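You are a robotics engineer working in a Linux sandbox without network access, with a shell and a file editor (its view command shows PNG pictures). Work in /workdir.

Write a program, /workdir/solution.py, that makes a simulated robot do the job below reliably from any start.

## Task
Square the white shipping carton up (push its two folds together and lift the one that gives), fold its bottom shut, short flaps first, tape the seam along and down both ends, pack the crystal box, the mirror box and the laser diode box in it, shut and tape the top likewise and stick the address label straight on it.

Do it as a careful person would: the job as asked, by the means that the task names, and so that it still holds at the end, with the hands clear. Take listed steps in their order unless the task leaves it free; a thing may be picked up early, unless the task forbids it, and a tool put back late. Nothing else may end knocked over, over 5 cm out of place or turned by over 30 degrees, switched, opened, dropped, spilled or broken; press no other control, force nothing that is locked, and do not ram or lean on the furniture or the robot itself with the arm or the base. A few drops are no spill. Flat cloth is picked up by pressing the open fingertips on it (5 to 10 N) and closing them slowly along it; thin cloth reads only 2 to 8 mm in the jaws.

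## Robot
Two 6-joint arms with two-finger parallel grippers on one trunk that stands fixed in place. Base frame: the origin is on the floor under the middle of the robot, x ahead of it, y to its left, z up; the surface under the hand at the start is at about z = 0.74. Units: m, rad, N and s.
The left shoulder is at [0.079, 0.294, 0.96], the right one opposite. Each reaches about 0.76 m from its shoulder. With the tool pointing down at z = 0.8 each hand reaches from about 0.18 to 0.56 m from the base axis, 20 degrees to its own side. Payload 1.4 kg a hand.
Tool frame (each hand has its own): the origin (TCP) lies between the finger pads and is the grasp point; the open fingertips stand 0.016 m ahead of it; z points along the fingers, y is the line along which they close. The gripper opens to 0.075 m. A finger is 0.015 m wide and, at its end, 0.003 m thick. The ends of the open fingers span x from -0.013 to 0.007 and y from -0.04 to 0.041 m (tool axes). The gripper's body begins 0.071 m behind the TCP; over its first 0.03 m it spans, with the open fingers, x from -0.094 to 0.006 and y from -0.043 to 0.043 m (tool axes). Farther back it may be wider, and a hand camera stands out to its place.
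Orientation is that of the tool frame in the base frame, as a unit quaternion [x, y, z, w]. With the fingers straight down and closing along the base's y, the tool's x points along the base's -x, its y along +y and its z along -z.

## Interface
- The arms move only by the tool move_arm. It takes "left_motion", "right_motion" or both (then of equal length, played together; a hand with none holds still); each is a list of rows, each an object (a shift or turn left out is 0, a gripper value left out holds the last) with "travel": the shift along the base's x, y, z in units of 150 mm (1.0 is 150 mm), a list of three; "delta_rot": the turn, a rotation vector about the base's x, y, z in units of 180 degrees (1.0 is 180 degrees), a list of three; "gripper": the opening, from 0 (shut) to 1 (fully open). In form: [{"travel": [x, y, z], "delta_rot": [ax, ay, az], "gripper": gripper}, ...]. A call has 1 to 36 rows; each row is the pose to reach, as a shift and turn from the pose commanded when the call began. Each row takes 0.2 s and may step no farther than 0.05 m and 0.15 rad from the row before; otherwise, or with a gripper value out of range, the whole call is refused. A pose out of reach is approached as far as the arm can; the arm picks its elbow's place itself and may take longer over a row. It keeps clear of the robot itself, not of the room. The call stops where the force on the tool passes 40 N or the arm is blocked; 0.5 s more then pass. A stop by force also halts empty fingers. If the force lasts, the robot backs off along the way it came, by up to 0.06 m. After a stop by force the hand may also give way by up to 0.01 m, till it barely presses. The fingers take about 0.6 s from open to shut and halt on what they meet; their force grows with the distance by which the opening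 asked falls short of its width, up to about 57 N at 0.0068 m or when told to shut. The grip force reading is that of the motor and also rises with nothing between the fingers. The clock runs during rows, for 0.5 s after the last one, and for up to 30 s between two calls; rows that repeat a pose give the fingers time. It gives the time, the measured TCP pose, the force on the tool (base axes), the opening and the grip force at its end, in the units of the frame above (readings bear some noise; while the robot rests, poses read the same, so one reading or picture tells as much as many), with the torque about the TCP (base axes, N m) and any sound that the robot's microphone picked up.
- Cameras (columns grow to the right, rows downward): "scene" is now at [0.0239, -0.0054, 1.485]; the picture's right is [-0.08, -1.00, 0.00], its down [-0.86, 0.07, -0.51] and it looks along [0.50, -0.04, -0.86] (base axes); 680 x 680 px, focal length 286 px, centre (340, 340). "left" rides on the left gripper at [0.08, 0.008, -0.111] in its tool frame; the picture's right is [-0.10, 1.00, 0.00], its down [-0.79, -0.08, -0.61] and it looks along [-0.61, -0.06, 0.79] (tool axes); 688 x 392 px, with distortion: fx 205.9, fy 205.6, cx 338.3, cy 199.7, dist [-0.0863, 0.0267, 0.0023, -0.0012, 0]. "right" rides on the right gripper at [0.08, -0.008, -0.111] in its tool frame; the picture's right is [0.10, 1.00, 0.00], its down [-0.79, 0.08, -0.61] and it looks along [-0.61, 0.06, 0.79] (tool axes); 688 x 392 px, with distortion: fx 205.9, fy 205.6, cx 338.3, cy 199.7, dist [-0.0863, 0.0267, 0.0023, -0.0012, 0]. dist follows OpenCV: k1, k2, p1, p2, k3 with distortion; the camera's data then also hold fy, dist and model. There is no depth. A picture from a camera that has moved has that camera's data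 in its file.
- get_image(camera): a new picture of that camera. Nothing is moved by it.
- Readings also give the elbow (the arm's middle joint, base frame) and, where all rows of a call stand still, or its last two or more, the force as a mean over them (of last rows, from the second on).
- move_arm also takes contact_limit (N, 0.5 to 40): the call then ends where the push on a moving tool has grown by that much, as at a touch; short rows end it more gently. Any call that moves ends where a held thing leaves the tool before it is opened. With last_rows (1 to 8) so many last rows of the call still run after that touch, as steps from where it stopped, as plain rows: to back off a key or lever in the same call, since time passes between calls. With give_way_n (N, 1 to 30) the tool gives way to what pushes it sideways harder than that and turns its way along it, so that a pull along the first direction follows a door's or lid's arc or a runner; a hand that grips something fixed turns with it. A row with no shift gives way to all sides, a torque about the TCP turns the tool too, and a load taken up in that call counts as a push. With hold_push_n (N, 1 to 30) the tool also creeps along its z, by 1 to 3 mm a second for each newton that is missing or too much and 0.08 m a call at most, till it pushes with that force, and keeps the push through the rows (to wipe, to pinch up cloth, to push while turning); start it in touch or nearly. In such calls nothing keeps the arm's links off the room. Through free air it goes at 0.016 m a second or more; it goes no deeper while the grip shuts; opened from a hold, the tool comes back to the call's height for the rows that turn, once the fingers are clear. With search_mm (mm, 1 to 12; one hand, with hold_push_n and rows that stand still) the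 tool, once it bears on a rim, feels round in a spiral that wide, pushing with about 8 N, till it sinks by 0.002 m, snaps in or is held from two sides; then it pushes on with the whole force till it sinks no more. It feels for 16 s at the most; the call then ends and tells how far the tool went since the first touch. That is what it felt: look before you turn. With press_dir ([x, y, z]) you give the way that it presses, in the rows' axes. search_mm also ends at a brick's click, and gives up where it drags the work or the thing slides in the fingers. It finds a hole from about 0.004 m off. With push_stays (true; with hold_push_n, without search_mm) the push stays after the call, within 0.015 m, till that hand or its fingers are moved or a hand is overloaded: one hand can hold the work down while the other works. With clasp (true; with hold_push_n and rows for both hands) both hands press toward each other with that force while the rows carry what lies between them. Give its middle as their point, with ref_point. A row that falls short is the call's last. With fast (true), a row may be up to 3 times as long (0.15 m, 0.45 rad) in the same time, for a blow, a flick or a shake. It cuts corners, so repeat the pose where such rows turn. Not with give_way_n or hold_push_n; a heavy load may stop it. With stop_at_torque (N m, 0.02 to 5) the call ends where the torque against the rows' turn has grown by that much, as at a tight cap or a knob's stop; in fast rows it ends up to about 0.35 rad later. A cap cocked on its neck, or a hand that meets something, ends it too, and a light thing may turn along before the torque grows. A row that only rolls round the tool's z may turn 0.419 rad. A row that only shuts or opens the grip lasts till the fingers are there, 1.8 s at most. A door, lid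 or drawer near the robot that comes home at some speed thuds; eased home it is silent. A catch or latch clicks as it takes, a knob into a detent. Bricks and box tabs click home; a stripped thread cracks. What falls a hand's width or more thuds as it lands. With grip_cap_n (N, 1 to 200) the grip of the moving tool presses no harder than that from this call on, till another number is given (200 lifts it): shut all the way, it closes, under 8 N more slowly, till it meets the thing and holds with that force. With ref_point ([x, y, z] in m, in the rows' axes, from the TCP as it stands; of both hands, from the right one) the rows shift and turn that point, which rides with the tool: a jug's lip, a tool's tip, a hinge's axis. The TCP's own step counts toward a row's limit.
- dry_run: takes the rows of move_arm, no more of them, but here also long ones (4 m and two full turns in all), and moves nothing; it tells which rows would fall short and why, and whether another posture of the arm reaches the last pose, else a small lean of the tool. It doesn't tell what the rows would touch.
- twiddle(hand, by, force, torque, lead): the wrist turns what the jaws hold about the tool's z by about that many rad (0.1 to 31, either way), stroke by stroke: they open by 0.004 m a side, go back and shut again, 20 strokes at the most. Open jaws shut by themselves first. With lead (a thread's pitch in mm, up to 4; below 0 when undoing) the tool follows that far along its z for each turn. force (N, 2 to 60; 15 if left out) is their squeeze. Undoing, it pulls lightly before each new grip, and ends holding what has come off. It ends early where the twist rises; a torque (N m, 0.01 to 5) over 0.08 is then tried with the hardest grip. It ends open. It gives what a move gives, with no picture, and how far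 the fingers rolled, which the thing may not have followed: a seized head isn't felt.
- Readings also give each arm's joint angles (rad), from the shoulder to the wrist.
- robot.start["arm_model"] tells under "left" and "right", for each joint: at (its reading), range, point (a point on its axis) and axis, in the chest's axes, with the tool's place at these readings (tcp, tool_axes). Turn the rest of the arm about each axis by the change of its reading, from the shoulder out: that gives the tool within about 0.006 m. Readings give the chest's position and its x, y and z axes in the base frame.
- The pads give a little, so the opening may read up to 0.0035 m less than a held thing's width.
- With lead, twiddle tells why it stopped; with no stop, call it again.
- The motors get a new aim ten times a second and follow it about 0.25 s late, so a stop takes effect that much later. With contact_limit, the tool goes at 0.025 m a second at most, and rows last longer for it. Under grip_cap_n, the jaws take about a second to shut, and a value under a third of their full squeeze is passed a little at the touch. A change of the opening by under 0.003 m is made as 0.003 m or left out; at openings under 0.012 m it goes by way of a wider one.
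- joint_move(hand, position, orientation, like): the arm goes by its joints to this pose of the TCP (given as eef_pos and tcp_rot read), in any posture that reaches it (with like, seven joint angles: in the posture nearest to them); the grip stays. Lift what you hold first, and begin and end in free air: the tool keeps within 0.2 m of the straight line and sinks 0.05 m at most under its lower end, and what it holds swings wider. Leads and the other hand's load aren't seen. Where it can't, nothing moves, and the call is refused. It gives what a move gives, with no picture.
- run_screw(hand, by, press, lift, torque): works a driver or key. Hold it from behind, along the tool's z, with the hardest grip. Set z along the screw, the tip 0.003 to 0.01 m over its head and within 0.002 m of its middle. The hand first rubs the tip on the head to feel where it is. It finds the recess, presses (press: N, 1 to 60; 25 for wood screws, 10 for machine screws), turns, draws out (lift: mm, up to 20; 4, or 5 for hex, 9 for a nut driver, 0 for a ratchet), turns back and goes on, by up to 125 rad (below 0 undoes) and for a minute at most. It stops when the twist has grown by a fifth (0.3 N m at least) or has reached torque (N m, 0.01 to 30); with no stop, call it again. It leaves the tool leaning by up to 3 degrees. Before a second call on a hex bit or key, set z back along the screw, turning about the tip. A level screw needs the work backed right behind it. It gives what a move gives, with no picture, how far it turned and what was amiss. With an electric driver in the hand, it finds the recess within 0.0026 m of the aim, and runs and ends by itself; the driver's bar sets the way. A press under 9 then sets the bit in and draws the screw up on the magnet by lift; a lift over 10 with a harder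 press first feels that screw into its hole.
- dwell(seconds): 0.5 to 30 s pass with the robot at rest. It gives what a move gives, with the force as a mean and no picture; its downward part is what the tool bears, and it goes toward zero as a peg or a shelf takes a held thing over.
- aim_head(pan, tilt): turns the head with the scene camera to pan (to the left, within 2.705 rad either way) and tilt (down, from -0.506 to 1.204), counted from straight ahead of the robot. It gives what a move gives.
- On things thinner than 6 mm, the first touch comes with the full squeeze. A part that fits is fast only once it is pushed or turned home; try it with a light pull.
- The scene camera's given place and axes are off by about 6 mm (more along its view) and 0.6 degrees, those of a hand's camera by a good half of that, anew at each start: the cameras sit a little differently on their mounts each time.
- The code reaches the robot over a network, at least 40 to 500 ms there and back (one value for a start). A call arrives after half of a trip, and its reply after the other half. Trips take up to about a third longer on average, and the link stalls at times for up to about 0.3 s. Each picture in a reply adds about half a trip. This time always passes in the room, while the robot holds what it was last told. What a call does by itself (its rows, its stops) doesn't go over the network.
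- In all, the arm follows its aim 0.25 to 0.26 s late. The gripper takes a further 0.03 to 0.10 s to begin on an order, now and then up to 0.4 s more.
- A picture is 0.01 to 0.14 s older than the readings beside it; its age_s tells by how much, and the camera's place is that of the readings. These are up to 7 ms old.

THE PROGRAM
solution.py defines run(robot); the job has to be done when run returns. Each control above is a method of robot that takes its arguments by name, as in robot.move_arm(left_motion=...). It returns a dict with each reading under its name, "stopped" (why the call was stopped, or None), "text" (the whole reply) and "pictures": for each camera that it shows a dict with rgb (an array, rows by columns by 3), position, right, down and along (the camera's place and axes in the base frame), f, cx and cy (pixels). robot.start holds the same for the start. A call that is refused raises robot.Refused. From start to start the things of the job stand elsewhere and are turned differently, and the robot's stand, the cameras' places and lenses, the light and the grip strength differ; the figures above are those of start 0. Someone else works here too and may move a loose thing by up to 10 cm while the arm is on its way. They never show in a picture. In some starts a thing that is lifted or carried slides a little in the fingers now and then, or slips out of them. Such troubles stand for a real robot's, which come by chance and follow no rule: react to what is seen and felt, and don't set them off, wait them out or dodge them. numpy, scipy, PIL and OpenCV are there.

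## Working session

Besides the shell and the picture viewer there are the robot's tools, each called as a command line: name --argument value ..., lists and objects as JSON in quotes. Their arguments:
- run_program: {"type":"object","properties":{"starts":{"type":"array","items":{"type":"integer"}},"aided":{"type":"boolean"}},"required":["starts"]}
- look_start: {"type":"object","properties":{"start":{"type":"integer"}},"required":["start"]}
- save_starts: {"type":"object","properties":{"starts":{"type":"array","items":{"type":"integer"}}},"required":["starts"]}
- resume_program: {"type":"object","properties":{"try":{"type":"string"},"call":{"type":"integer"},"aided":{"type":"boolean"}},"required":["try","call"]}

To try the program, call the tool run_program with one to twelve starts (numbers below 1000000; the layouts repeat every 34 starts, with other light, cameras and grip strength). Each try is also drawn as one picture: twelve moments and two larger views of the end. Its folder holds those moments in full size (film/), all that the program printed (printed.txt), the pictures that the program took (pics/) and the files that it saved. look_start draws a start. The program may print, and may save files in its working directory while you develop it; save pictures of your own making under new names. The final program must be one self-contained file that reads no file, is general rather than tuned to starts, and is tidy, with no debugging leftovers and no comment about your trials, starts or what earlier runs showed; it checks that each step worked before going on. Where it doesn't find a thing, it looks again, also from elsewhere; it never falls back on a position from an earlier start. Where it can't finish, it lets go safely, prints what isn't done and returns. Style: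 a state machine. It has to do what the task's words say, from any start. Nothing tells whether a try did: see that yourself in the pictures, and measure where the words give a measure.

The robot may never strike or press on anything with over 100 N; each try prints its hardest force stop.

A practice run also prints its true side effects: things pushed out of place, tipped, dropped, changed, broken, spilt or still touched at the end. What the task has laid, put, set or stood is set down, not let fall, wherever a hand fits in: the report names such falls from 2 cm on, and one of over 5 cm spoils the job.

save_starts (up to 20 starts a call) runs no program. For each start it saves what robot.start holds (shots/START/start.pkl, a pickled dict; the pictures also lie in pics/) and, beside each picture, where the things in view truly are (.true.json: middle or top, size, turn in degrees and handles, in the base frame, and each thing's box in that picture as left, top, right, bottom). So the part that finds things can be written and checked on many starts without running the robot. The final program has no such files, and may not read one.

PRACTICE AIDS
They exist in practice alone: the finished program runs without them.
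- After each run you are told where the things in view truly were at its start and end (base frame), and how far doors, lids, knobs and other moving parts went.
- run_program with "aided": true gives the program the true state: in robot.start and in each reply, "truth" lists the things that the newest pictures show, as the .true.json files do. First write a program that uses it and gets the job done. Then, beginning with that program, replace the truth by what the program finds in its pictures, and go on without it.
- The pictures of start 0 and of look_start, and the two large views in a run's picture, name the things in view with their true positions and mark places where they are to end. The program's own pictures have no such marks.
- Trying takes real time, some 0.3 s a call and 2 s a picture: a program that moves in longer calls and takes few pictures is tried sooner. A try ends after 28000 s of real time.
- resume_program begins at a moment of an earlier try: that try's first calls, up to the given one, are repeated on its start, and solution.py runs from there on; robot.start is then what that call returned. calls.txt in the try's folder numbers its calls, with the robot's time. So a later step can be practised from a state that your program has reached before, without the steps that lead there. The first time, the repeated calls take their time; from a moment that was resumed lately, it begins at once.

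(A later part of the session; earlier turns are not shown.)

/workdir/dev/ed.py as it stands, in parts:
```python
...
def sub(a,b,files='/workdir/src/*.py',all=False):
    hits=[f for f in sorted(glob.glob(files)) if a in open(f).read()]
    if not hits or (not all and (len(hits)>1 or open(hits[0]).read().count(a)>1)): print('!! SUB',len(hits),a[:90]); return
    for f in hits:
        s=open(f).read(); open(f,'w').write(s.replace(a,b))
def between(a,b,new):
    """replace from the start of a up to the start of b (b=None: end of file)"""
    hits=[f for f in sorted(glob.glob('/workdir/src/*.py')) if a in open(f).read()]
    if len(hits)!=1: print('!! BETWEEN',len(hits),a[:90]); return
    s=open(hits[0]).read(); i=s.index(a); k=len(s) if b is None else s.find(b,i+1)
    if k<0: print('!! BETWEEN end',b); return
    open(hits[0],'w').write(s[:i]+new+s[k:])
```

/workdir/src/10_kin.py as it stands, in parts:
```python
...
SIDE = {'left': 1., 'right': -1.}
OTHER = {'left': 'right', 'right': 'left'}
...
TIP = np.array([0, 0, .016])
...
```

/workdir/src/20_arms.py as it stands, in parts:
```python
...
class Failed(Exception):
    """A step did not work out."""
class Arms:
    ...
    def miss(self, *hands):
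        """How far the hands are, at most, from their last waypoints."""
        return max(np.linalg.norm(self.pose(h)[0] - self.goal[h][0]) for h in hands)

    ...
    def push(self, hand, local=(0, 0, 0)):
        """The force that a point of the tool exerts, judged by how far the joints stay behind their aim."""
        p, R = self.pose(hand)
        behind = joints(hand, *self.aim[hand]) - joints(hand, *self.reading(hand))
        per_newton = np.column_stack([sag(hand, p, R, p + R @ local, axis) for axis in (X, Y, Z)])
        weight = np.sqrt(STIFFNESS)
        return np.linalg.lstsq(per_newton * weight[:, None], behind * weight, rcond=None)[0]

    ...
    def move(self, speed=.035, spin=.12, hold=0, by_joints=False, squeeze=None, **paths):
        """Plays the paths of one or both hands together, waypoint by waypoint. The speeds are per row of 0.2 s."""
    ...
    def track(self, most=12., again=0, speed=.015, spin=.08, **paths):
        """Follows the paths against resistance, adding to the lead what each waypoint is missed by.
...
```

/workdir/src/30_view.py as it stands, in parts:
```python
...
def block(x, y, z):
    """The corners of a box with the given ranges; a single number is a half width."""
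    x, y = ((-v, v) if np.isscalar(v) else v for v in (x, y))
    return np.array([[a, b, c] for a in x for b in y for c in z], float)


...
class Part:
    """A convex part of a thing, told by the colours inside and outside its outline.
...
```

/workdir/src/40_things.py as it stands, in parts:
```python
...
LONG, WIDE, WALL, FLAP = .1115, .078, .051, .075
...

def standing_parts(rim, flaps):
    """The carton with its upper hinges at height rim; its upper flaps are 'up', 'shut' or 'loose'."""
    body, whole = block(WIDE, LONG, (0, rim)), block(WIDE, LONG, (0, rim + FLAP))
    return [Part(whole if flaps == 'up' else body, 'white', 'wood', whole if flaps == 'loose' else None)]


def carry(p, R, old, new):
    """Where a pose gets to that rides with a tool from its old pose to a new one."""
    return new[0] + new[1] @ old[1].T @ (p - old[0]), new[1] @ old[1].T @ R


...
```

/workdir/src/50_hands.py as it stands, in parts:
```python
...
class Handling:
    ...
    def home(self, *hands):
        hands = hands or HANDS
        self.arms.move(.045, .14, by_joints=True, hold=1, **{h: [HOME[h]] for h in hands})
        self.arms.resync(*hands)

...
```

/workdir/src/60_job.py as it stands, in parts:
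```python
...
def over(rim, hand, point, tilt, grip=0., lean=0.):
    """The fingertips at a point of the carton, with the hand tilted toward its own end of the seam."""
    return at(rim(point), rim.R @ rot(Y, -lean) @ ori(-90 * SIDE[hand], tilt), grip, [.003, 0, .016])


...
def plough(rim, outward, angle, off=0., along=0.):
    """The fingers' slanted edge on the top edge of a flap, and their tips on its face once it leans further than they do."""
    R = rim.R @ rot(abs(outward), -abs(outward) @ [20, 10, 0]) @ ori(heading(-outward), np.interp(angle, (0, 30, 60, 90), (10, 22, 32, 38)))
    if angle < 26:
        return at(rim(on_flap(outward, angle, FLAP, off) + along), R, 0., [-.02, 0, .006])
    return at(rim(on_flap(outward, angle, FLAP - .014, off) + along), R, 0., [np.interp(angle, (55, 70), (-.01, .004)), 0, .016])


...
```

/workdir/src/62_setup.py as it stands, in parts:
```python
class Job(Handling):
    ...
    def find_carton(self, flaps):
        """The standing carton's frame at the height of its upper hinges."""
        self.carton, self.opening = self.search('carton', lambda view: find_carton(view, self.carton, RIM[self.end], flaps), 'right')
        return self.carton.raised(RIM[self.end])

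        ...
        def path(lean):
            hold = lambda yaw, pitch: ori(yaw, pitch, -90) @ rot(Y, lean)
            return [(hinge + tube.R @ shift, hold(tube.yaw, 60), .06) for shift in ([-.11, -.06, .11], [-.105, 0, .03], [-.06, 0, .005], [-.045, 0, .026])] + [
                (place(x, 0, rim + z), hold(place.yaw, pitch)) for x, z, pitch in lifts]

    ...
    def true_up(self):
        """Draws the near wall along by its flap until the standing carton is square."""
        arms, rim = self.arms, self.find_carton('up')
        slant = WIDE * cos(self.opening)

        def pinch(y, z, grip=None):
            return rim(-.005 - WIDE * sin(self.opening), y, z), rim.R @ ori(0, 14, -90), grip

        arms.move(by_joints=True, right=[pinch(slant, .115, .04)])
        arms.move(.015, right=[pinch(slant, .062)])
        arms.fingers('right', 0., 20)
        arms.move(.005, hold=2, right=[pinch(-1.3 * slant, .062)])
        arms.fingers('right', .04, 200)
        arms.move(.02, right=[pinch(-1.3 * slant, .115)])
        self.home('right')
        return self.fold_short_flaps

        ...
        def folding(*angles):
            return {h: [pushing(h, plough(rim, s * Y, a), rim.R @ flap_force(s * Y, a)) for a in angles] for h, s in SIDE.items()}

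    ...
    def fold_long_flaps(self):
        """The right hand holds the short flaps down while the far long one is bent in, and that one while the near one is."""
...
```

```bash
cd /workdir; cat dev/harness.py dev/build.py dev/lg.sh dev/ff.sh; ALL=1 dev/lg.sh 078_start20 fold_short_flaps 40
```

```text
# ======== development harness (not in the final program)
import pickle as _pk, base64 as _b64, traceback as _tb, sys as _sys
_LOG = open('log.txt', 'w'); _MEM = []; _T = {}; _J = [None]; _N = [0]
def log(*a): print(*a, file=_LOG, flush=True)
def _trs():
    T = {k.replace('white shipping ', ''): v for k, v in _T.items()}; o = ''
    if 'carton' in T: t = T['carton']; o += f"C{t['centre']} y{t['yaw']:.0f} t{t['tilt']}"
    A = {k.split()[1][:2] + k.split()[2][0]: t['now'] for k, t in T.items() if 'now' in t}
    if 'baw' in A: o += f" w{180 - A['baw']:.0f}"
    for k in sorted(A, key=lambda k: k[::-1]):
        if k[2] != 'w' and abs(A[k]) > 2.5: o += f' {k}={A[k]:.0f}'
    return o
def _trc():
    t = _T.get('white shipping carton')
    if not t: return ''
    c = np.array(t['centre']); yaw = t['yaw'] + 90
    if t['tilt'] > 45: c = c + rot(Z, yaw) @ [.0765, 0, 0]
    return f"T({c[0]:.3f},{c[1]:.3f},{yaw:.1f})"
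def _ff(f): return 'None' if f is None else f'({f.p[0]:.3f},{f.p[1]:.3f},{f.yaw:.1f})'
class _Rob:
    def __init__(s, r): s.r = r; s.start = r.start; s.Refused = r.Refused; s.t = r.start['time_s']
    def __getattr__(s, k):
        f = getattr(s.r, k)
        def g(**kw):
            o = f(**kw); _N[0] += 1; s.t = o.get('time_s', s.t)
            if o.get('truth'): _T.update({t['name']: t for t in o['truth']})
            if k == 'get_image' and KEEP: _PICS.append(dict(t=s.t, cam=kw['camera'], pic=o['pictures'][kw['camera']], truth=dict(_T), who=_who(), read={k: v for k, v in _J[0].arms.last.items() if k.startswith(('left_', 'right_'))}))
            return o
        return g
_PICS = []
def _who():
    f = _sys._getframe(2); L = []
    while f:
        if isinstance(f.f_locals.get('self'), Handling) and f.f_code.co_name not in ('run', 'w'): L.append(f'{f.f_code.co_name}:{f.f_lineno}')
        f = f.f_back
    return '<'.join(L[:2])
_mv = Arms.move
def _move(s, *a, **k):
    try: _mv(s, *a, **k)
    finally:
        o = f'  {_N[0]} [{s.robot.t:.0f}] {_who()}'
        for h in HANDS:
            if h in k:
                p, R = s.pose(h); g = s.goal[h]
                o += f" {h[0]} e{np.round((p - g[0]) * 1e3).astype(int).tolist()} a{np.degrees(np.linalg.norm(rotvec(R @ g[1].T))):.0f} F{np.round(s.push(h)).astype(int).tolist()} g{s.gap(h) * 1e3:.0f} m{np.degrees(s.margin(h, [g])):.0f}"
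        log(o.replace(', ', ','), s.heard, s.last['stopped'] or '', '|', _trs())
Arms.move = _move
def _spy(name):
    f = globals()[name]
    def w(*a, **k):
        o = f(*a, **k); log('  ?', name, *[x for x in a if isinstance(x, (str, int, float))], _ff(o) if o is None or isinstance(o, Frame) else (_ff(o[0]), np.round(o[1], 1).tolist()), _trc()); return o
    globals()[name] = w
for _n in [n for n in list(globals()) if n.startswith('find_') or n == 'refine']: _spy(_n)
def _wrap_state(name):
    f = getattr(Job, name)
    def w(self):
        _MEM.append(dict(call=_N[0], state=name, job={k: (('F', *v.pose) if isinstance(v, Frame) else {n: ('F', *b.pose) for n, b in v.items()} if k == 'boxes' else v) for k, v in vars(self).items() if k not in ('robot', 'arms', 'eyes', 'survey')},
                         arms={k: v for k, v in vars(self.arms).items() if k not in ('robot', 'last')}, eyes={k: v for k, v in vars(self.eyes).items() if k not in ('robot', 'arms')}))
        _MEM[-1] = _pk.loads(_pk.dumps(_MEM[-1])); _pk.dump(_MEM, open('memo.pkl', 'wb'))
        log(f'== {name} {self.end} call {_N[0]} t {self.robot.t:.0f} |', _trs())
        if STOP and name == STOP[0] and self.end == STOP[1] and self.strips >= STOP[2] and len(_MEM) > 1: return None
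        try: return f(self)
        except Exception as e: log('!!', name, repr(e)); raise
    w.__name__ = name; setattr(Job, name, w)
for _n in STATES: _wrap_state(_n)
def run(robot):
    j = _J[0] = Job(_Rob(robot))
    if RESUME:
        m = _pk.loads(_b64.b64decode(RESUME)); _N[0] = m['call']; un = lambda v: Frame(*v[1:]) if isinstance(v, tuple) and isinstance(v[0], str) else {n: un(b) for n, b in v.items()} if isinstance(v, dict) else v
        vars(j).update({k: un(v) for k, v in m['job'].items()}); vars(j.arms).update(m['arms']); vars(j.eyes).update(m['eyes']); j.survey = getattr(j, m['state'])
    try: j.run()
    except Exception: log(_tb.format_exc()); print(_tb.format_exc()[-600:])
    log('END', _trs(), {h: np.round(np.r_[np.degrees(e[:6]), e[6:] * 1e3], 1).tolist() for h, e in j.arms.error.items()})
    if KEEP: _pk.dump(_PICS, open('pics.pkl', 'wb'))
"""build.py [final] [stop=state,end,strips] [keep] [resume=RUN:state[:nth]]"""
import sys,glob,re,pickle,base64,py_compile
src=''.join(open(f).read() for f in sorted(glob.glob('/workdir/src/*.py'))); A=dict((a.split('=')+[''])[:2] for a in sys.argv[1:])
if 'final' not in A:
    states=sorted(set(re.findall(r'(?:return|else|state =) self\.(\w+)(?![\w(\[.])',src))&set(re.findall(r'def (\w+)\(self\):',src))|{'survey'}); res=None
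    stop=(A['stop'].split(',')+['bottom',0][len(A['stop'].split(','))-1:]) if 'stop' in A else None
    if stop: stop[2]=int(stop[2])
    if 'resume' in A:
        r=A['resume'].split(':'); d=glob.glob(f'/workdir/runs/{r[0]}')[0]; M=[m for m in pickle.load(open(d+'/memo.pkl','rb')) if m['state']==r[1]]; m=M[int(r[2]) if len(r)>2 else 0]; m['state']=A.get('as',m['state'])
        res=base64.b64encode(pickle.dumps(m)).decode(); print('resume',r[0],'call',m['call'])
    src+=f'\nSTATES={states}\nSTOP={stop}\nKEEP={"keep" in A}\nRESUME={res!r}\n'+open('/workdir/dev/harness.py').read()
open('/workdir/solution.py','w').write(src); py_compile.compile('/workdir/solution.py',doraise=True)
#!/bin/bash
# lg.sh run from-state [nlines] [nth]   (consecutive lines of one caller are cut to the last; ALL=1 keeps them)
f=$(ls -d /workdir/runs/$1 | tail -1)/log.txt
n=$(grep -n "^== $2" $f | sed -n "${4:-1}p" | cut -d: -f1)
tail -n +${n:-1} $f | grep -v " home:" | awk -v all=$ALL '{k=($2 ~ /^\[/)?$3:NR; if(NR>1&&(k!=pk||all))print pl; pk=k; pl=$0} END{print pl}' | head -${3:-40} | sed -E 's/ +/ /g; s/, /,/g; s/([[,(-])0\./\1./g; s/ \[[0-9]+\] [a-z_]+:/ :/; s/<[a-z_]+:[0-9]+//; s/ a[0-4] / /g; s/ m[2-9][0-9]//g; s/ t0 / /' | cut -c1-170
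#!/bin/bash
# ff.sh run [nlines]: the state headers, and the log lines before the first failure
f=$(ls -d /workdir/runs/$1 | tail -1)/log.txt
n=$(grep -n "^!!" $f | sed -n "${3:-1}p" | cut -d: -f1); n=${n:-$(wc -l < $f)}
head -$n $f | grep -v " home:" | awk -v all=$ALL '{k=($2 ~ /^\[/)?$3:NR; if(NR>1&&(k!=pk||all))print pl; pk=k; pl=$0} END{print pl}' | tail -${2:-20} | sed -E 's/ +/ /g; s/, /,/g; s/([[,(-])0\./\1./g; s/ \[[0-9]+\] [a-z_]+:/ :/; s/<[a-z_]+:[0-9]+//; s/ a[0-4] / /g; s/ m[2-9][0-9]//g; s/ t0 / /' | cut -c1-170
== fold_short_flaps bottom call 90 t 185 | 
 ? find_carton 0.175 up ('(.413,-.082,.3)',90.1) T(.412,-.083,.0)
 92 :1141 l e[-2,2,1] F[0,0,-1] g0 r e[-1,-2,0] F[0,0,0] g0 | C[.335,-.083,.866] y-90 t90 w91
 93 :1142 l e[-1,0,1] F[0,0,0] g0 m19 r e[-2,-1,0] F[0,0,0] g0 | C[.335,-.083,.866] y-90 t90 w91
 94 :1143 l e[-2,3,-4] F[0,-3,-1] g0 r e[-3,-4,-3] F[0,3,-1] g0 | C[.337,-.083,.866] y-90 t90 w91 leb=19 rib=20
 95 :1129 l e[-10,14,-13] a5 F[0,-1,-2] g0 r e[-11,-10,-13] a5 F[0,0,0] g0 | C[.339,-.142,.866] y-87 t90 w91 leb=13 rib=36
!! fold_short_flaps Failed('a short flap is not under the fingers')
 96 :812 r e[0,0,0] F[0,0,0] g0 | C[.339,-.142,.866] y-87 t90 w91 leb=13 rib=36
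 97 :814 r e[0,1,0] F[0,0,0] g12 | C[.339,-.142,.866] y-87 t90 w91 leb=13 rib=36
 98 :816 r e[-1,0,-3] F[0,0,1] g12 | C[.339,-.142,.866] y-87 t90 w91 leb=13 rib=36
 100 :812 l e[0,0,0] F[0,0,0] g0 | C[.34,-.149,.866] y-87 t90 w91 leb=9 rib=36
 101 :814 l e[0,0,0] F[0,0,0] g12 | C[.339,-.15,.866] y-86 t90 w90 leb=8 rib=36
 102 :816 l e[0,1,-5] F[0,0,2] g12 | C[.339,-.15,.866] y-86 t90 w90 leb=8 rib=36
== fold_short_flaps bottom call 103 t 217 | C[.339,-.15,.866] y-86 t90 w90 leb=8 rib=36
 ? find_carton 0.175 up ('(.415,-.141,4.2)',88.9) T(.415,-.145,4.0)
 105 :1141 l e[-3,1,2] F[0,0,-1] g0 m19 r e[0,-1,0] F[0,0,0] g0 m17 | C[.339,-.15,.866] y-86 t90 w90 leb=8 rib=36
 106 :1142 l e[1,2,1] F[0,0,0] g0 m13 r e[1,1,-1] F[0,0,1] g0 m19 | C[.339,-.15,.866] y-86 t90 w90 leb=8 rib=36
 107 :1143 l e[2,-12,0] F[0,-1,-1] g0 r e[-5,9,-4] F[0,1,-1] g0 | C[.341,-.163,.866] y-86 t90 w90 leb=15 rib=44
 108 :1129 l e[-11,14,-16] a5 F[0,0,-1] g0 r e[-8,-9,-11] F[0,0,0] g0 | C[.341,-.208,.866] y-82 t90 w89 leb=13 rib=37
!! fold_short_flaps Failed('a short flap is not under the fingers')
 109 :812 r e[0,0,0] F[0,0,0] g0 | C[.341,-.208,.866] y-82 t90 w89 leb=13 rib=37
 110 :814 r e[0,0,0] F[0,0,0] g12 | C[.341,-.208,.866] y-82 t90 w89 leb=13 rib=37
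 111 :816 r e[0,0,-1] F[0,0,0] g12 m12 | C[.341,-.208,.866] y-82 t90 w89 leb=13 rib=37
 113 :812 l e[-1,0,1] F[0,0,0] g0 | C[.343,-.214,.866] y-82 t90 w89 leb=9 rib=37
 114 :814 l e[0,-1,1] F[0,0,0] g12 | C[.341,-.216,.866] y-81 t90 w89 leb=8 rib=37
 115 :816 l e[0,-1,-1] F[0,0,0] g12 | C[.341,-.216,.866] y-81 t90 w89 leb=8 rib=37
== fold_short_flaps bottom call 116 t 249 | C[.341,-.216,.866] y-81 t90 w89 leb=8 rib=37
 ? find_carton 0.175 up ('(.417,-.203,9.3)',87.7) T(.417,-.204,9.0)
 118 :1141 l e[0,1,3] F[0,0,-1] g0 m13 r e[-1,-2,1] F[0,0,0] g0 m6 | C[.341,-.216,.866] y-81 t90 w89 leb=8 rib=37
 119 :1142 l e[1,1,-4] F[0,0,1] g0 m-5 r e[0,0,-1] F[0,0,0] g0 m14 | C[.341,-.216,.866] y-81 t90 w89 leb=8 rib=37
 120 :1143 l e[0,-13,0] F[0,-1,-2] g0 m3 r e[-7,11,-3] F[0,1,-1] g0 m15 | C[.344,-.233,.866] y-81 t90 w89 leb=14 rib=44
 121 :1129 l e[-11,15,-17] a5 F[0,0,-2] g0 r e[-4,-8,-8] F[0,0,-1] g0 m10 | C[.348,-.276,.866] y-77 t90 w88 leb=13 rib=37
!! fold_short_flaps Failed('a short flap is not under the fingers')
 122 :812 r e[0,0,0] F[0,0,0] g0 m10 | C[.348,-.276,.866] y-77 t90 w88 leb=13 rib=37
 123 :814 r e[0,1,0] F[0,0,0] g12 m10 | C[.348,-.276,.866] y-77 t90 w88 leb=13 rib=37
 124 :816 r e[0,0,-2] F[0,0,1] g12 m-2 | C[.348,-.277,.866] y-77 t90 w88 leb=13 rib=37
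 126 :812 l e[-1,1,0] F[0,0,0] g0 | C[.31,-.297,.866] y-79 t90 w88 leb=8 rib=36
 127 :814 l e[-1,1,0] F[0,0,0] g12 | C[.31,-.297,.866] y-79 t90 w88 leb=8 rib=36
 128 :816 l e[0,0,3] F[0,0,-1] g12 | C[.31,-.297,.866] y-79 t90 w88 leb=8 rib=36
END C[.31,-.297,.866] y-79 t90 w88 leb=8 rib=36 {'left': [-.1,1.5,-.3,-.2,2.5,4.5,1.3,-8.4,6.9],'right': [-.2,-.8,1.2,.4,-.2,-1.1,8.2,.7,-2.1]}
```

```bash
cd /workdir; cat > /tmp/e.py <<'EOF'
import sys; sys.path.insert(0,'dev')
from ed import *
between("        def folding(*angles):", "    def fold_long_flaps(self):", '''        def prop(hand, off=0., z=-.012):
            return over(rim, hand, (0, SIDE[hand] * (LONG + off + .009), z), 42)

        for hand, s in SIDE.items():
            other = OTHER[hand]
            arms.move(by_joints=True, **{hand: [plough(rim, s * Y, 0, .05)], other: [prop(other, .04, .03)]})
            arms.move(.015, **{hand: [plough(rim, s * Y, 0, .006)], other: [prop(other, .002)]})
            arms.track(9., 1, **{hand: [plough(rim, s * Y, a) for a in (10, 18, 25, 35, 45, 57, 70, 85, 100)], other: [prop(other)]})
            if arms.miss(hand) > .015 or arms.push(hand, TIP)[2] > -1.8:
                raise Failed('a short flap does not go down')
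            arms.move(.02, **{hand: [plough(rim, s * Y, 75), plough(rim, s * Y, 45, .01), plough(rim, s * Y, 10, .05)], other: [prop(other, .002), prop(other, .04, .03)]})
        self.home()
        return self.fold_long_flaps

''')
EOF
python3 /tmp/e.py; cat dev/ed.py; grep -n "def fold_long_flaps" src/62_setup.py; python3 dev/mock.py fold_short_flaps | tail -12; python3 dev/build.py resume=077_start20:true_up as=fold_short_flaps stop=tape
```

```text
import glob
def sub(a,b,files='/workdir/src/*.py',all=False):
    hits=[f for f in sorted(glob.glob(files)) if a in open(f).read()]
    if not hits or (not all and (len(hits)>1 or open(hits[0]).read().count(a)>1)): print('!! SUB',len(hits),a[:90]); return
    for f in hits:
        s=open(f).read(); open(f,'w').write(s.replace(a,b))
def between(a,b,new):
    """replace from the start of a up to the start of b (b=None: end of file)"""
    hits=[f for f in sorted(glob.glob('/workdir/src/*.py')) if a in open(f).read()]
    if len(hits)!=1: print('!! BETWEEN',len(hits),a[:90]); return
    s=open(hits[0]).read(); i=s.index(a); k=len(s) if b is None else s.find(b,i+1)
    if k<0: print('!! BETWEEN end',b); return
    open(hits[0],'w').write(s[:i]+new+s[k:])
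263:    def fold_long_flaps(self):
resume 077_start20 call 90Traceback (most recent call last):
  File "/workdir/dev/mock.py", line 74, in <module>
    for st in A[1].split(','): getattr(j,st)()
                               ~~~~~~~~~~~~~^^
  File "<string>", line 1147, in fold_short_flaps
Failed: a short flap does not go down
```

resume_program --try "077_start20" --call 90 --aided true

```text
start 20: the program ran to its end; ended at 333 s after 77 calls; force stops 0; side effects: none; picture: runs/079_start20/film.png
truly, at the start (base frame, m): white shipping carton middle [0.41, -0.111, 0.742], turned -88.0 degrees; crystal box middle [0.315, 0.209, 0.757], turned 171.0 degrees; white shipping carton inside top [0.365, -0.113, 0.818], turned -88.0 degrees; mirror box middle [0.371, 0.118, 0.757], turned -10.0 degrees; laser diode box middle [0.462, 0.199, 0.755], turned 42.0 degrees; address label middle [0.578, 0.125, 0.815], turned -105.0 degrees; white shipping carton front bottom flap middle [0.321, -0.114, 0.742], turned to 0.0 degrees (shut 90.0, open 0.0); white shipping carton left bottom flap middle [0.324, -0.079, 0.748], turned to 0.0 degrees (shut 90.0, open 0.0); white shipping carton back bottom flap middle [0.326, -0.264, 0.751], turned to 0.0 degrees (shut 90.0, open 0.0); white shipping carton left wall middle [0.409, -0.076, 0.748], turned to 2.0 degrees (shut 90.0, open 0.0); white shipping carton back wall middle [0.415, -0.261, 0.751], turned to 178.0 degrees (shut 90.0, open 0.0); white shipping carton left top flap middle [0.493, -0.073, 0.748], turned to 0.0 degrees (shut 90.0, open 0.0); white shipping carton front top flap middle [0.498, -0.108, 0.742], turned to 0.0 degrees (shut 90.0, open 0.0); white shipping carton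 back top flap middle [0.503, -0.258, 0.751], turned to 0.0 degrees (shut 90.0, open 0.0); label feeder middle [0.604, 0.119, 0.777], turned -105.0 degrees
truly, at the end (base frame, m): white shipping carton middle [0.337, -0.087, 0.866], turned -88.0 degrees; crystal box middle [0.315, 0.209, 0.757], turned 171.0 degrees; white shipping carton inside top [0.414, -0.084, 0.911], turned -88.0 degrees; mirror box middle [0.371, 0.118, 0.757], turned -10.0 degrees; laser diode box middle [0.462, 0.199, 0.755], turned 42.0 degrees; address label middle [0.578, 0.125, 0.815], turned -105.0 degrees; red tape gun middle [0.384, -0.55, 0.769], turned -111.0 degrees; white shipping carton left wall middle [0.41, 0.028, 0.866], turned to 90.2 degrees (shut 90.0, open 0.0); white shipping carton left bottom flap middle [0.411, -0.01, 0.915], turned to 87.2 degrees (shut 90.0, open 0.0); white shipping carton right wall middle [0.418, -0.195, 0.866], turned to 90.2 degrees (shut 90.0, open 0.0); white shipping carton right bottom flap middle [0.416, -0.157, 0.915], turned to 86.8 degrees (shut 90.0, open 0.0); white shipping carton left top flap middle [0.41, 0.027, 0.782], turned to 1.2 degrees (shut 90.0, open 0.0); white shipping carton right top flap middle [0.418, -0.195, 0.782], turned to 0.0 degrees (shut 90.0, open 0.0); white shipping carton front bottom flap middle [0.362, -0.086, 0.946], turned to 41.4 degrees (shut 90.0, open 0.0)
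truly, parts that move: white shipping carton front bottom flap turns from 90 (shut) to 0 (open) degrees: 0 at the start, -0.6 to 80.4 on the way, 41.4 at the end; white shipping carton left bottom flap turns from 90 (shut) to 0 (open) degrees: 0 at the start, 0 to 96.3 on the way, 87.2 at the end; white shipping carton back bottom flap turns from 90 (shut) to 0 (open) degrees: 0 at the start, 0 to 90.3 on the way, 50.5 at the end; white shipping carton left wall turns from 90 (shut) to 0 (open) degrees: 2 at the start, 2 to 91.1 on the way, 90.2 at the end; white shipping carton back wall turns from 90 (shut) to 0 (open) degrees: 178 at the start, 88.9 to 178 on the way, 89.8 at the end; white shipping carton left top flap turns from 90 (shut) to 0 (open) degrees: 0 at the start, 0 to 1.3 on the way, 1.2 at the end; white shipping carton front top flap turns from 90 (shut) to 0 (open) degrees: 0 at the start, -0.3 to 3 on the way, 0.6 at the end; white shipping carton back top flap turns from 90 (shut) to 0 (open) degrees: 0 at the start, -1.3 to 1.3 on the way, -0.1 at the end
Done.
```

```bash
cd /workdir; ls runs | tail -1; ALL=1 dev/lg.sh '079*' fold_short_flaps 34
```

```text
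079_start20
== fold_short_flaps bottom call 90 t 185 | 
 ? find_carton 0.175 up ('(.413,-.082,.3)',90.2) T(.412,-.083,.0)
 92 :1143 l e[0,1,2] F[0,0,-1] g0 r e[-2,-1,0] F[0,0,0] g0 m13 | C[.335,-.083,.866] y-90 t90 w91
 93 :1144 l e[-1,0,1] F[0,0,-1] g0 m19 r e[1,0,1] F[0,0,0] g0 | C[.335,-.083,.866] y-90 t90 w91
 94 :1145 l e[0,3,3] F[0,0,-1] g0 r e[1,-1,1] F[0,0,0] g0 | C[.335,-.083,.866] y-90 t90 w91
 95 :1145 l e[1,4,5] F[0,-1,-2] g0 r e[0,-1,0] F[0,1,-1] g0 | C[.336,-.083,.866] y-90 t90 w91 leb=8
 96 :1145 l e[2,3,5] F[0,-2,-4] g0 r e[0,-1,0] F[0,1,-1] g0 | C[.337,-.084,.866] y-90 t90 w90 leb=14
 97 :1145 l e[-2,12,-11] F[0,-3,-1] g0 r e[0,-2,-1] F[0,1,-1] g0 | C[.336,-.085,.866] y-90 t90 w90 leb=20 rib=3
 98 :1145 l e[0,13,-3] F[0,-4,-1] g0 r e[0,-4,-1] F[0,2,-1] g0 | C[.336,-.088,.866] y-89 t90 w90 leb=24 rib=4
 99 :1145 l e[0,2,-1] F[0,-4,-1] g0 r e[0,-5,-1] F[0,3,-1] g0 | C[.336,-.089,.866] y-89 t90 w90 leb=50 rib=4
 100 :1145 l e[1,-9,8] F[0,-4,-2] g0 r e[0,-5,-1] F[0,4,-1] g0 | C[.336,-.088,.866] y-89 t90 w89 leb=62 rib=4
 101 :1145 l e[1,-13,9] F[0,-3,-3] g0 r e[0,1,-1] F[0,3,-1] g0 | C[.336,-.083,.866] y-89 t90 w89 leb=78 rib=3
 102 :1145 l e[2,-13,10] F[1,-2,-4] g0 r e[-1,3,0] F[0,2,0] g0 | C[.336,-.079,.866] y-89 t90 w89 leb=90
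 103 :1145 l e[-1,-8,2] F[0,0,-3] g0 r e[-1,7,2] F[0,1,0] g0 | C[.335,-.075,.866] y-89 t90 w88 leb=96
 104 :1148 l e[-1,-1,-3] F[0,0,1] g0 r e[-1,2,0] F[0,-1,0] g0 m13 | C[.335,-.074,.866] y-89 t90 w88 leb=49
 105 :1143 l e[-1,0,-1] F[0,0,0] g0 r e[0,0,0] F[0,0,0] g0 | C[.335,-.074,.866] y-89 t90 w88 leb=49
 106 :1144 l e[0,0,3] F[0,-1,-1] g0 r e[-3,-1,0] F[0,0,0] g0 | C[.335,-.075,.866] y-89 t90 w88 leb=49
 107 :1145 l e[0,1,3] F[0,-1,-1] g0 r e[0,-2,2] F[0,0,-1] g0 | C[.335,-.075,.866] y-89 t90 w88 leb=49
 108 :1145 l e[1,1,3] F[0,-2,-2] g0 r e[1,-3,4] F[1,1,-3] g0 | C[.336,-.075,.866] y-89 t90 w88 leb=49 rib=8
 109 :1145 l e[1,1,3] F[0,-2,-3] g0 r e[2,-3,4] F[1,1,-4] g0 | C[.336,-.075,.866] y-89 t90 w88 leb=49 rib=15
 110 :1145 l e[1,1,3] F[1,-3,-4] g0 r e[0,-12,-7] F[0,3,-1] g0 | C[.336,-.075,.866] y-89 t90 w88 leb=49 rib=19
 111 :1145 l e[1,1,2] F[1,-3,-5] g0 r e[0,-10,-3] F[0,4,-1] g0 | C[.338,-.075,.867] y-88 t90 w87 leb=49 rib=30
 112 :1145 l e[1,1,2] F[1,-4,-6] g0 r e[0,1,-1] F[0,4,-1] g0 | C[.338,-.075,.866] y-88 t90 w87 leb=49 rib=53
 113 :1145 l e[2,1,2] F[1,-4,-6] g0 r e[1,8,5] F[0,3,-2] g0 | C[.338,-.075,.866] y-88 t90 w87 leb=49 rib=65
 114 :1145 l e[1,1,2] F[1,-5,-7] g0 r e[1,11,9] F[0,2,-3] g0 | C[.338,-.075,.866] y-88 t90 w87 leb=49 rib=76
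 115 :1145 l e[1,-1,1] F[1,-4,-7] g0 r e[1,9,6] F[1,1,-4] g0 | C[.338,-.078,.866] y-88 t90 w87 leb=49 rib=92
 116 :1145 l e[1,-6,1] F[0,-3,-6] g0 r e[0,5,1] F[0,0,-4] g0 | C[.337,-.083,.866] y-88 t90 w87 leb=49 rib=96
 117 :1148 l e[-1,1,-3] F[0,0,1] g0 r e[-1,2,-2] F[0,0,1] g0 | C[.337,-.083,.866] y-88 t90 w87 leb=49 rib=50
== fold_long_flaps bottom call 118 t 230 | C[.337,-.083,.866] y-88 t90 w87 leb=49 rib=50
 ? find_carton 0.175 up ('(.413,-.089,2.3)',82.2) T(.413,-.080,2.0)
 120 :1172 l e[0,2,1] F[0,0,0] g0 r e[-1,-2,0] F[0,1,0] g0 m17 | C[.337,-.083,.866] y-88 t90 w87 leb=49 rib=50
 121 :1173 r e[1,-1,-2] F[0,0,0] g0 | C[.337,-.083,.866] y-88 t90 w87 leb=49 rib=50
 122 :1174 l e[0,0,3] F[0,0,-1] g0 r e[0,0,1] F[0,0,0] g0 m18 | C[.337,-.083,.866] y-88 t90 w87 leb=49 rib=50
 123 :1174 l e[2,-3,7] F[0,-1,-3] g0 r e[0,0,2] F[0,1,-1] g0 m18 | C[.337,-.083,.866] y-88 t90 w88 leb=69 rib=50
```

```bash
cd /workdir; cat > /tmp/e.py <<'EOF'
import sys; sys.path.insert(0,'dev')
from ed import *
between("def standing_parts(rim, flaps):", "def carry(", '''def standing_parts(rim, flaps):
    """The carton with its upper hinges at height rim; its upper flaps are 'up', 'long ones up', 'loose' or 'shut'."""
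    body, whole = block(WIDE, LONG, (0, rim)), block(WIDE, LONG, (0, rim + FLAP))
    long_flaps = [block((side * WIDE, side * (WIDE - .003)), LONG, (rim, rim + FLAP)) for side in (1, -1)]
    shapes = {'up': [whole], 'long ones up': [body, *long_flaps]}.get(flaps, [body])
    return [Part(shape, 'white', 'wood', whole if flaps == 'loose' else None) for shape in shapes]


''')
sub('''        arms, rim = self.arms, self.find_carton('up')

        def keel''','''        arms, rim = self.arms, self.find_carton('long ones up')

        def keel''')
EOF
python3 /tmp/e.py; python3 dev/build.py keep resume=079_start20:tape stop=tip_over
```

```text
resume 079_start20 call 167
```

resume_program --try "079_start20" --call 167 --aided true

```text
start 20: the program ran to its end; ended at 581 s after 116 calls; force stops 0; side effects: none; picture: runs/080_start20/film.png
truly, at the start (base frame, m): white shipping carton middle [0.41, -0.111, 0.742], turned -88.0 degrees; crystal box middle [0.315, 0.209, 0.757], turned 171.0 degrees; white shipping carton inside top [0.365, -0.113, 0.818], turned -88.0 degrees; mirror box middle [0.371, 0.118, 0.757], turned -10.0 degrees; laser diode box middle [0.462, 0.199, 0.755], turned 42.0 degrees; address label middle [0.578, 0.125, 0.815], turned -105.0 degrees; white shipping carton front bottom flap middle [0.321, -0.114, 0.742], turned to 0.0 degrees (shut 90.0, open 0.0); white shipping carton left bottom flap middle [0.324, -0.079, 0.748], turned to 0.0 degrees (shut 90.0, open 0.0); white shipping carton back bottom flap middle [0.326, -0.264, 0.751], turned to 0.0 degrees (shut 90.0, open 0.0); white shipping carton left wall middle [0.409, -0.076, 0.748], turned to 2.0 degrees (shut 90.0, open 0.0); white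 shipping carton back wall middle [0.415, -0.261, 0.751], turned to 178.0 degrees (shut 90.0, open 0.0); white shipping carton left top flap middle [0.493, -0.073, 0.748], turned to 0.0 degrees (shut 90.0, open 0.0); white shipping carton front top flap middle [0.498, -0.108, 0.742], turned to 0.0 degrees (shut 90.0, open 0.0); white shipping carton back top flap middle [0.503, -0.258, 0.751], turned to 0.0 degrees (shut 90.0, open 0.0); label feeder middle [0.604, 0.119, 0.777], turned -105.0 degrees
truly, at the end (base frame, m): white shipping carton middle [0.514, -0.117, 0.866], turned 76.0 degrees; crystal box middle [0.315, 0.209, 0.757], turned 171.0 degrees; mirror box middle [0.371, 0.118, 0.757], turned -10.0 degrees; laser diode box middle [0.462, 0.199, 0.755], turned 42.0 degrees; address label middle [0.578, 0.125, 0.815], turned -105.0 degrees; red tape gun middle [0.483, -0.583, 0.767], turned 159.0 degrees; white shipping carton left wall middle [0.412, -0.207, 0.866], turned to 89.9 degrees (shut 90.0, open 0.0); white shipping carton left bottom flap middle [0.421, -0.17, 0.915], turned to 87.1 degrees (shut 90.0, open 0.0); white shipping carton right wall middle [0.466, 0.01, 0.866], turned to 89.9 degrees (shut 90.0, open 0.0); white shipping carton left top flap middle [0.412, -0.206, 0.782], turned to 1.2 degrees (shut 90.0, open 0.0); white shipping carton right bottom flap middle [0.457, -0.027, 0.915], turned to 87.2 degrees (shut 90.0, open 0.0); white shipping carton back wall middle [0.365, -0.08, 0.866], turned to 90.1 degrees (shut 90.0, open 0.0); white shipping carton back bottom flap middle [0.394, -0.087, 0.941], turned to 52.1 degrees (shut 90.0, open 0.0); white shipping carton right top flap middle [0.466, 0.01, 0.782], turned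 to 0.0 degrees (shut 90.0, open 0.0)
truly, parts that move: white shipping carton front bottom flap turns from 90 (shut) to 0 (open) degrees: 0 at the start, -0.6 to 90.3 on the way, 51.7 at the end; white shipping carton left bottom flap turns from 90 (shut) to 0 (open) degrees: 0 at the start, 0 to 96.3 on the way, 87.1 at the end; white shipping carton back bottom flap turns from 90 (shut) to 0 (open) degrees: 0 at the start, 0 to 90.3 on the way, 52.1 at the end; white shipping carton left wall turns from 90 (shut) to 0 (open) degrees: 2 at the start, 2 to 91.1 on the way, 89.9 at the end; white shipping carton back wall turns from 90 (shut) to 0 (open) degrees: 178 at the start, 88.9 to 178 on the way, 90.1 at the end; white shipping carton left top flap turns from 90 (shut) to 0 (open) degrees: 0 at the start, 0 to 1.3 on the way, 1.2 at the end; white shipping carton front top flap turns from 90 (shut) to 0 (open) degrees: 0 at the start, -0.3 to 3 on the way, 1.2 at the end; white shipping carton back top flap turns from 90 (shut) to 0 (open) degrees: 0 at the start, -1.3 to 2.7 on the way, 1.1 at the end
tape: the tape gun is not to be seen
tape: the tape gun is not to be seen
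tape: the tape gun is not to be seen
Not done: tape and all that follows it.
```

```bash
cd /workdir; ls runs | tail -1; ALL=1 dev/lg.sh '080*' tape 64
```

```text
080_start20
== tape bottom call 167 t 333 | 
 ? find_carton 0.175 loose ('(.414,-.085,2.4)',88.3) T(.413,-.084,2.0)
 169 :1213 l e[-1,2,0] F[0,-1,0] g0 r e[1,-1,0] F[0,0,0] g0 m8 | C[.337,-.087,.866] y-88 t90 w90 bab=50 leb=87 rib=87 frb=41
 170 :1214 l e[1,0,2] F[0,-1,-1] g0 r e[1,-1,-4] F[0,0,1] g0 m19 | C[.337,-.087,.866] y-88 t90 w90 bab=50 leb=87 rib=87 frb=41
 171 :1131 l e[-5,4,-1] F[1,-1,-7] g0 r e[-2,-6,-1] F[0,1,-7] g0 | C[.336,-.087,.866] y-88 t90 w90 bab=90 leb=90 rib=90 frb=90
 172 :1217 l e[-4,9,-2] F[1,-2,-11] g40 | C[.335,-.087,.866] y-88 t90 w90 bab=90 leb=90 rib=90 frb=90
 173 :1218 r e[-1,1,-3] F[0,-1,1] g0 m-1 | C[.335,-.087,.866] y-88 t90 w90 bab=90 leb=90 rib=90 frb=90
 ? find_gun (.399,-.453,249.6) T(.411,-.084,2.0)
 176 :787 r e[-3,1,1] F[0,0,-1] g75 | C[.335,-.087,.866] y-88 t90 w90 bab=90 leb=90 rib=90 frb=90
 177 :788 r e[1,-1,4] F[0,0,-2] g75 | C[.335,-.087,.866] y-88 t90 w90 bab=90 leb=90 rib=90 frb=90
 ? refine (.399,-.456,249.4) T(.411,-.084,2.0)
 179 :793 r e[2,0,3] F[0,0,-1] g52 | C[.335,-.087,.866] y-88 t90 w90 bab=90 leb=90 rib=90 frb=90
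 180 :794 r e[2,0,2] F[0,0,-1] g22 | C[.335,-.087,.866] y-88 t90 w90 bab=90 leb=90 rib=90 frb=90
 ? find_carton 0.175 shut ('(.412,-.083,2.1)',89.9) T(.411,-.084,2.0)
 182 :1242 r e[-4,-2,-2] F[0,-1,6] g22 | C[.335,-.087,.866] y-88 t90 w90 bab=90 leb=90 rib=90 frb=90
 184 :1244 r e[2,-2,44] a9 F[0,0,0] g0 thud | C[.335,-.087,.866] y-88 t90 w90 bab=74 leb=89 rib=89 frb=76
 187 :1250 l e[5,-3,16] F[1,-2,-13] g40 r e[4,0,51] a10 F[-2,0,0] g0 | C[.335,-.087,.866] y-88 t90 w90 bab=74 leb=89 rib=89 frb=75
 roll -.139 -.06 0 0 [39. -5. 51.] -20.0 
 188 :1250 l e[5,-3,16] F[1,-2,-13] g40 r e[3,0,52] a10 F[-2,0,0] g0 | C[.335,-.087,.866] y-88 t90 w90 bab=74 leb=89 rib=89 frb=75
 roll -.129 -.06 0 0 [20. -3. 54.] -20.0 
 189 :1250 l e[7,-15,22] a5 F[1,-3,-12] g40 r e[-5,42,41] a18 F[-1,0,0] g0 | C[.335,-.087,.866] y-88 t90 w90 bab=67 leb=88 rib=88 frb=71
 roll -.124 -.06 6 0 [-27. 85. 69.] -4.0 
 190 :1250 l e[7,-15,22] a5 F[1,-3,-12] g40 r e[-8,43,41] a18 F[4,2,0] g0 | C[.335,-.087,.866] y-88 t90 w90 bab=67 leb=88 rib=88 frb=71
 roll -.124 -.045 6 0 [-14. 87. 69.] 5.0 
 191 :1250 l e[7,-15,22] a5 F[1,-3,-12] g40 r e[-8,45,43] a18 F[2,1,0] g0 | C[.335,-.087,.866] y-88 t90 w90 bab=67 leb=88 rib=88 frb=71
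 roll -.124 -.03 6 0 [-5. 89. 71.] 8.0 
 192 :1250 l e[7,-15,22] a5 F[1,-3,-12] g40 r e[-8,46,42] a19 F[2,0,0] g0 | C[.335,-.087,.866] y-88 t90 w90 bab=67 leb=88 rib=88 frb=71
 roll -.124 -.015 6 0 [-3. 90. 71.] 9.0 
 193 :1250 l e[7,-14,22] a5 F[1,-2,-12] g40 r e[-6,40,44] a16 F[0,0,0] g0 | C[.335,-.087,.866] y-88 t90 w90 bab=67 leb=88 rib=88 frb=70
 roll -.124 -.005 5 0 [ 8. 78. 67.] 5.0 
 194 :1250 l e[6,-5,19] F[1,-2,-14] g40 r e[0,3,52] a10 F[0,0,0] g0 | C[.335,-.087,.866] y-88 t90 w90 bab=70 leb=88 rib=89 frb=72
 roll -.124 -.005 0 0 [41. 2. 55.] -20.0 
 195 :1250 l e[6,-5,19] F[1,-2,-14] g40 r e[-1,1,51] a10 F[0,0,0] g0 | C[.335,-.087,.866] y-88 t90 w90 bab=70 leb=88 rib=89 frb=72
 roll -.124 0.022 0 0 [18. -. 54.] -20.0 
 196 :1250 l e[6,-5,19] F[1,-2,-14] g40 r e[-1,0,53] a11 F[0,0,0] g0 | C[.335,-.087,.866] y-88 t90 w90 bab=70 leb=88 rib=89 frb=72
 roll -.103 0.022 0 0 [20. 9. 60.] -20.0 
 197 :1250 l e[6,-5,19] F[1,-2,-14] g40 r e[-4,-4,-26] a7 F[1,0,0] g0 | C[.335,-.087,.866] y-88 t90 w90 bab=70 leb=88 rib=89 frb=72
 roll -.103 0.017 0 6 [-46. -20. -30.] 8.0 
 198 :1250 l e[6,-5,19] F[1,-2,-14] g40 r e[-4,-5,-33] a8 F[0,0,0] g0 | C[.335,-.087,.866] y-88 t90 w90 bab=70 leb=88 rib=89 frb=72
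 roll -.08 0.017 0 6 [-23. -24. -35.] 20.0 
 199 :1250 l e[6,-5,19] F[1,-2,-14] g40 r e[-4,-5,-34] a9 F[0,0,0] g0 | C[.335,-.087,.866] y-88 t90 w90 bab=70 leb=88 rib=89 frb=72
 roll -.055 0.017 0 6 [-10. -27. -36.] 20.0 
 200 :1250 l e[6,-5,19] F[1,-2,-14] g40 r e[-4,-6,-33] a9 F[1,0,0] g0 | C[.335,-.087,.866] y-88 t90 w90 bab=70 leb=88 rib=89 frb=72
 roll -.03 0.017 0 6 [-10. -32. -36.] 20.0 
 201 :1250 l e[6,-5,19] F[1,-2,-14] g40 r e[-5,-7,-34] a9 F[1,0,0] g0 | C[.335,-.087,.866] y-88 t90 w90 bab=70 leb=88 rib=89 frb=72
 roll -.005 0.017 0 6 [-10. -35. -37.] 20.0 
 202 :1250 l e[6,-5,19] F[1,-2,-14] g40 r e[-4,-7,-32] a10 F[1,0,0] g0 | C[.335,-.087,.866] y-88 t90 w90 bab=70 leb=88 rib=89 frb=72
 roll 0.02 0.017 0 6 [ -8. -37. -36.] 20.0 
 203 :1250 l e[6,-5,19] F[1,-2,-14] g40 r e[0,0,40] a9 F[-1,0,0] g0 | C[.335,-.087,.866] y-88 t90 w90 bab=70 leb=88 rib=89 frb=72
 roll 0.02 0.046 0 0 [47. 22. 48.] -8.0 
 204 :1250 l e[6,-4,19] F[1,-2,-14] g40 r e[-3,-1,48] a11 F[-1,0,0] g0 | C[.335,-.087,.866] y-88 t90 w90 bab=70 leb=88 rib=89 frb=72
 roll 0 0.14 0 0 [23. 21. 62.] -20.0 
 206 :1255 r e[-2,2,46] a9 F[1,0,0] g0 | C[.335,-.087,.866] y-88 t90 w90 bab=70 leb=88 rib=89 frb=72
 207 :1257 l e[26,-26,42] a11 F[-2,4,-5] g40 | C[.335,-.086,.866] y-88 t90 w90 bab=52 leb=87 rib=87 frb=52
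 208 :1258 l e[27,-27,47] a12 F[3,8,-40] g40 m12 r e[0,-1,1] F[0,0,-1] g75 | C[.335,-.086,.866] y-88 t90 w90 bab=52 leb=87 rib=87 frb=52
== turn_carton bottom call 210 t 436 | C[.335,-.086,.866] y-88 t90 w90 bab=52 leb=87 rib=87 frb=52
 ? find_carton 0.175 shut ('(.413,-.083,2.3)',89.5) T(.411,-.083,2.0)
 212 :1273 l e[-3,3,0] F[0,0,0] g0 r e[0,-1,1] F[0,0,-1] g0 m12 | C[.335,-.086,.866] y-88 t90 w90 bab=52 leb=87 rib=87 frb=52
 213 :1274 l e[-1,1,1] F[0,0,0] g0 r e[0,-1,2] F[0,1,-2] g0 m12 | C[.335,-.086,.866] y-88 t90 w90 bab=52 leb=87 rib=87 frb=52
 214 :1275 l e[-3,4,-3] F[0,0,1] g0 r e[2,-4,4] F[0,1,-1] g0 | C[.432,-.176,.866] y17 t90 w90 bab=52 leb=87 rib=87 frb=52
 215 :1276 l e[-2,1,-4] F[0,0,1] g0 m19 r e[0,0,2] F[0,0,-1] g0 m18 | C[.432,-.176,.866] y17 t90 w90 bab=52 leb=87 rib=87 frb=52
== turn_carton bottom call 216 t 456 | C[.432,-.176,.866] y17 t90 w90 bab=52 leb=87 rib=87 frb=52
 ? find_carton 0.175 shut ('(.409,-.101,107.2)',90.5) T(.410,-.103,107.0)
 218 :1273 l e[-2,2,2] F[0,0,-1] g0 m18 r e[0,-1,1] F[0,0,-1] g0 m15 | C[.432,-.176,.866] y17 t90 w90 bab=52 leb=87 rib=87 frb=52
```

```bash
cd /workdir; sed -n '181,186p' runs/080_start20/calls.txt | cut -c1-250; ls runs/080_start20 runs/080_start20/film runs/080_start20/pics | head -50; cat runs/080_start20/printed.txt | head
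```

```text
181 366.0 s get_image
182 368.1 s move_arm
183 373.8 s move_arm
184 376.6 s move_arm
185 376.9 s get_image
186 377.4 s get_image
runs/080_start20:
calls.txt
film
film.png
log.txt
memo.pkl
pics
pics.pkl
printed.txt
solution.py

runs/080_start20/film:
00_180s.png
01_213s.png
02_253s.png
03_302s.png
04_355s.png
05_377s.png
06_436s.png
07_474s.png
08_489s.png
09_520s.png
10_553s.png
11_581s.png

runs/080_start20/pics:
209_scene.json
209_scene.png
217_scene.json
217_scene.png
220_right.json
220_right.png
223_scene.json
223_scene.png
227_scene.json
227_scene.png
228_right.json
228_right.png
249_scene.json
249_scene.png
253_right.json
253_right.png
255_scene.json
255_scene.png
261_scene.json
261_scene.png
267_scene.json
267_scene.png
268_scene.json
268_scene.png
tape: the tape gun is not to be seen
tape: the tape gun is not to be seen
tape: the tape gun is not to be seen
Not done: tape and all that follows it.
```

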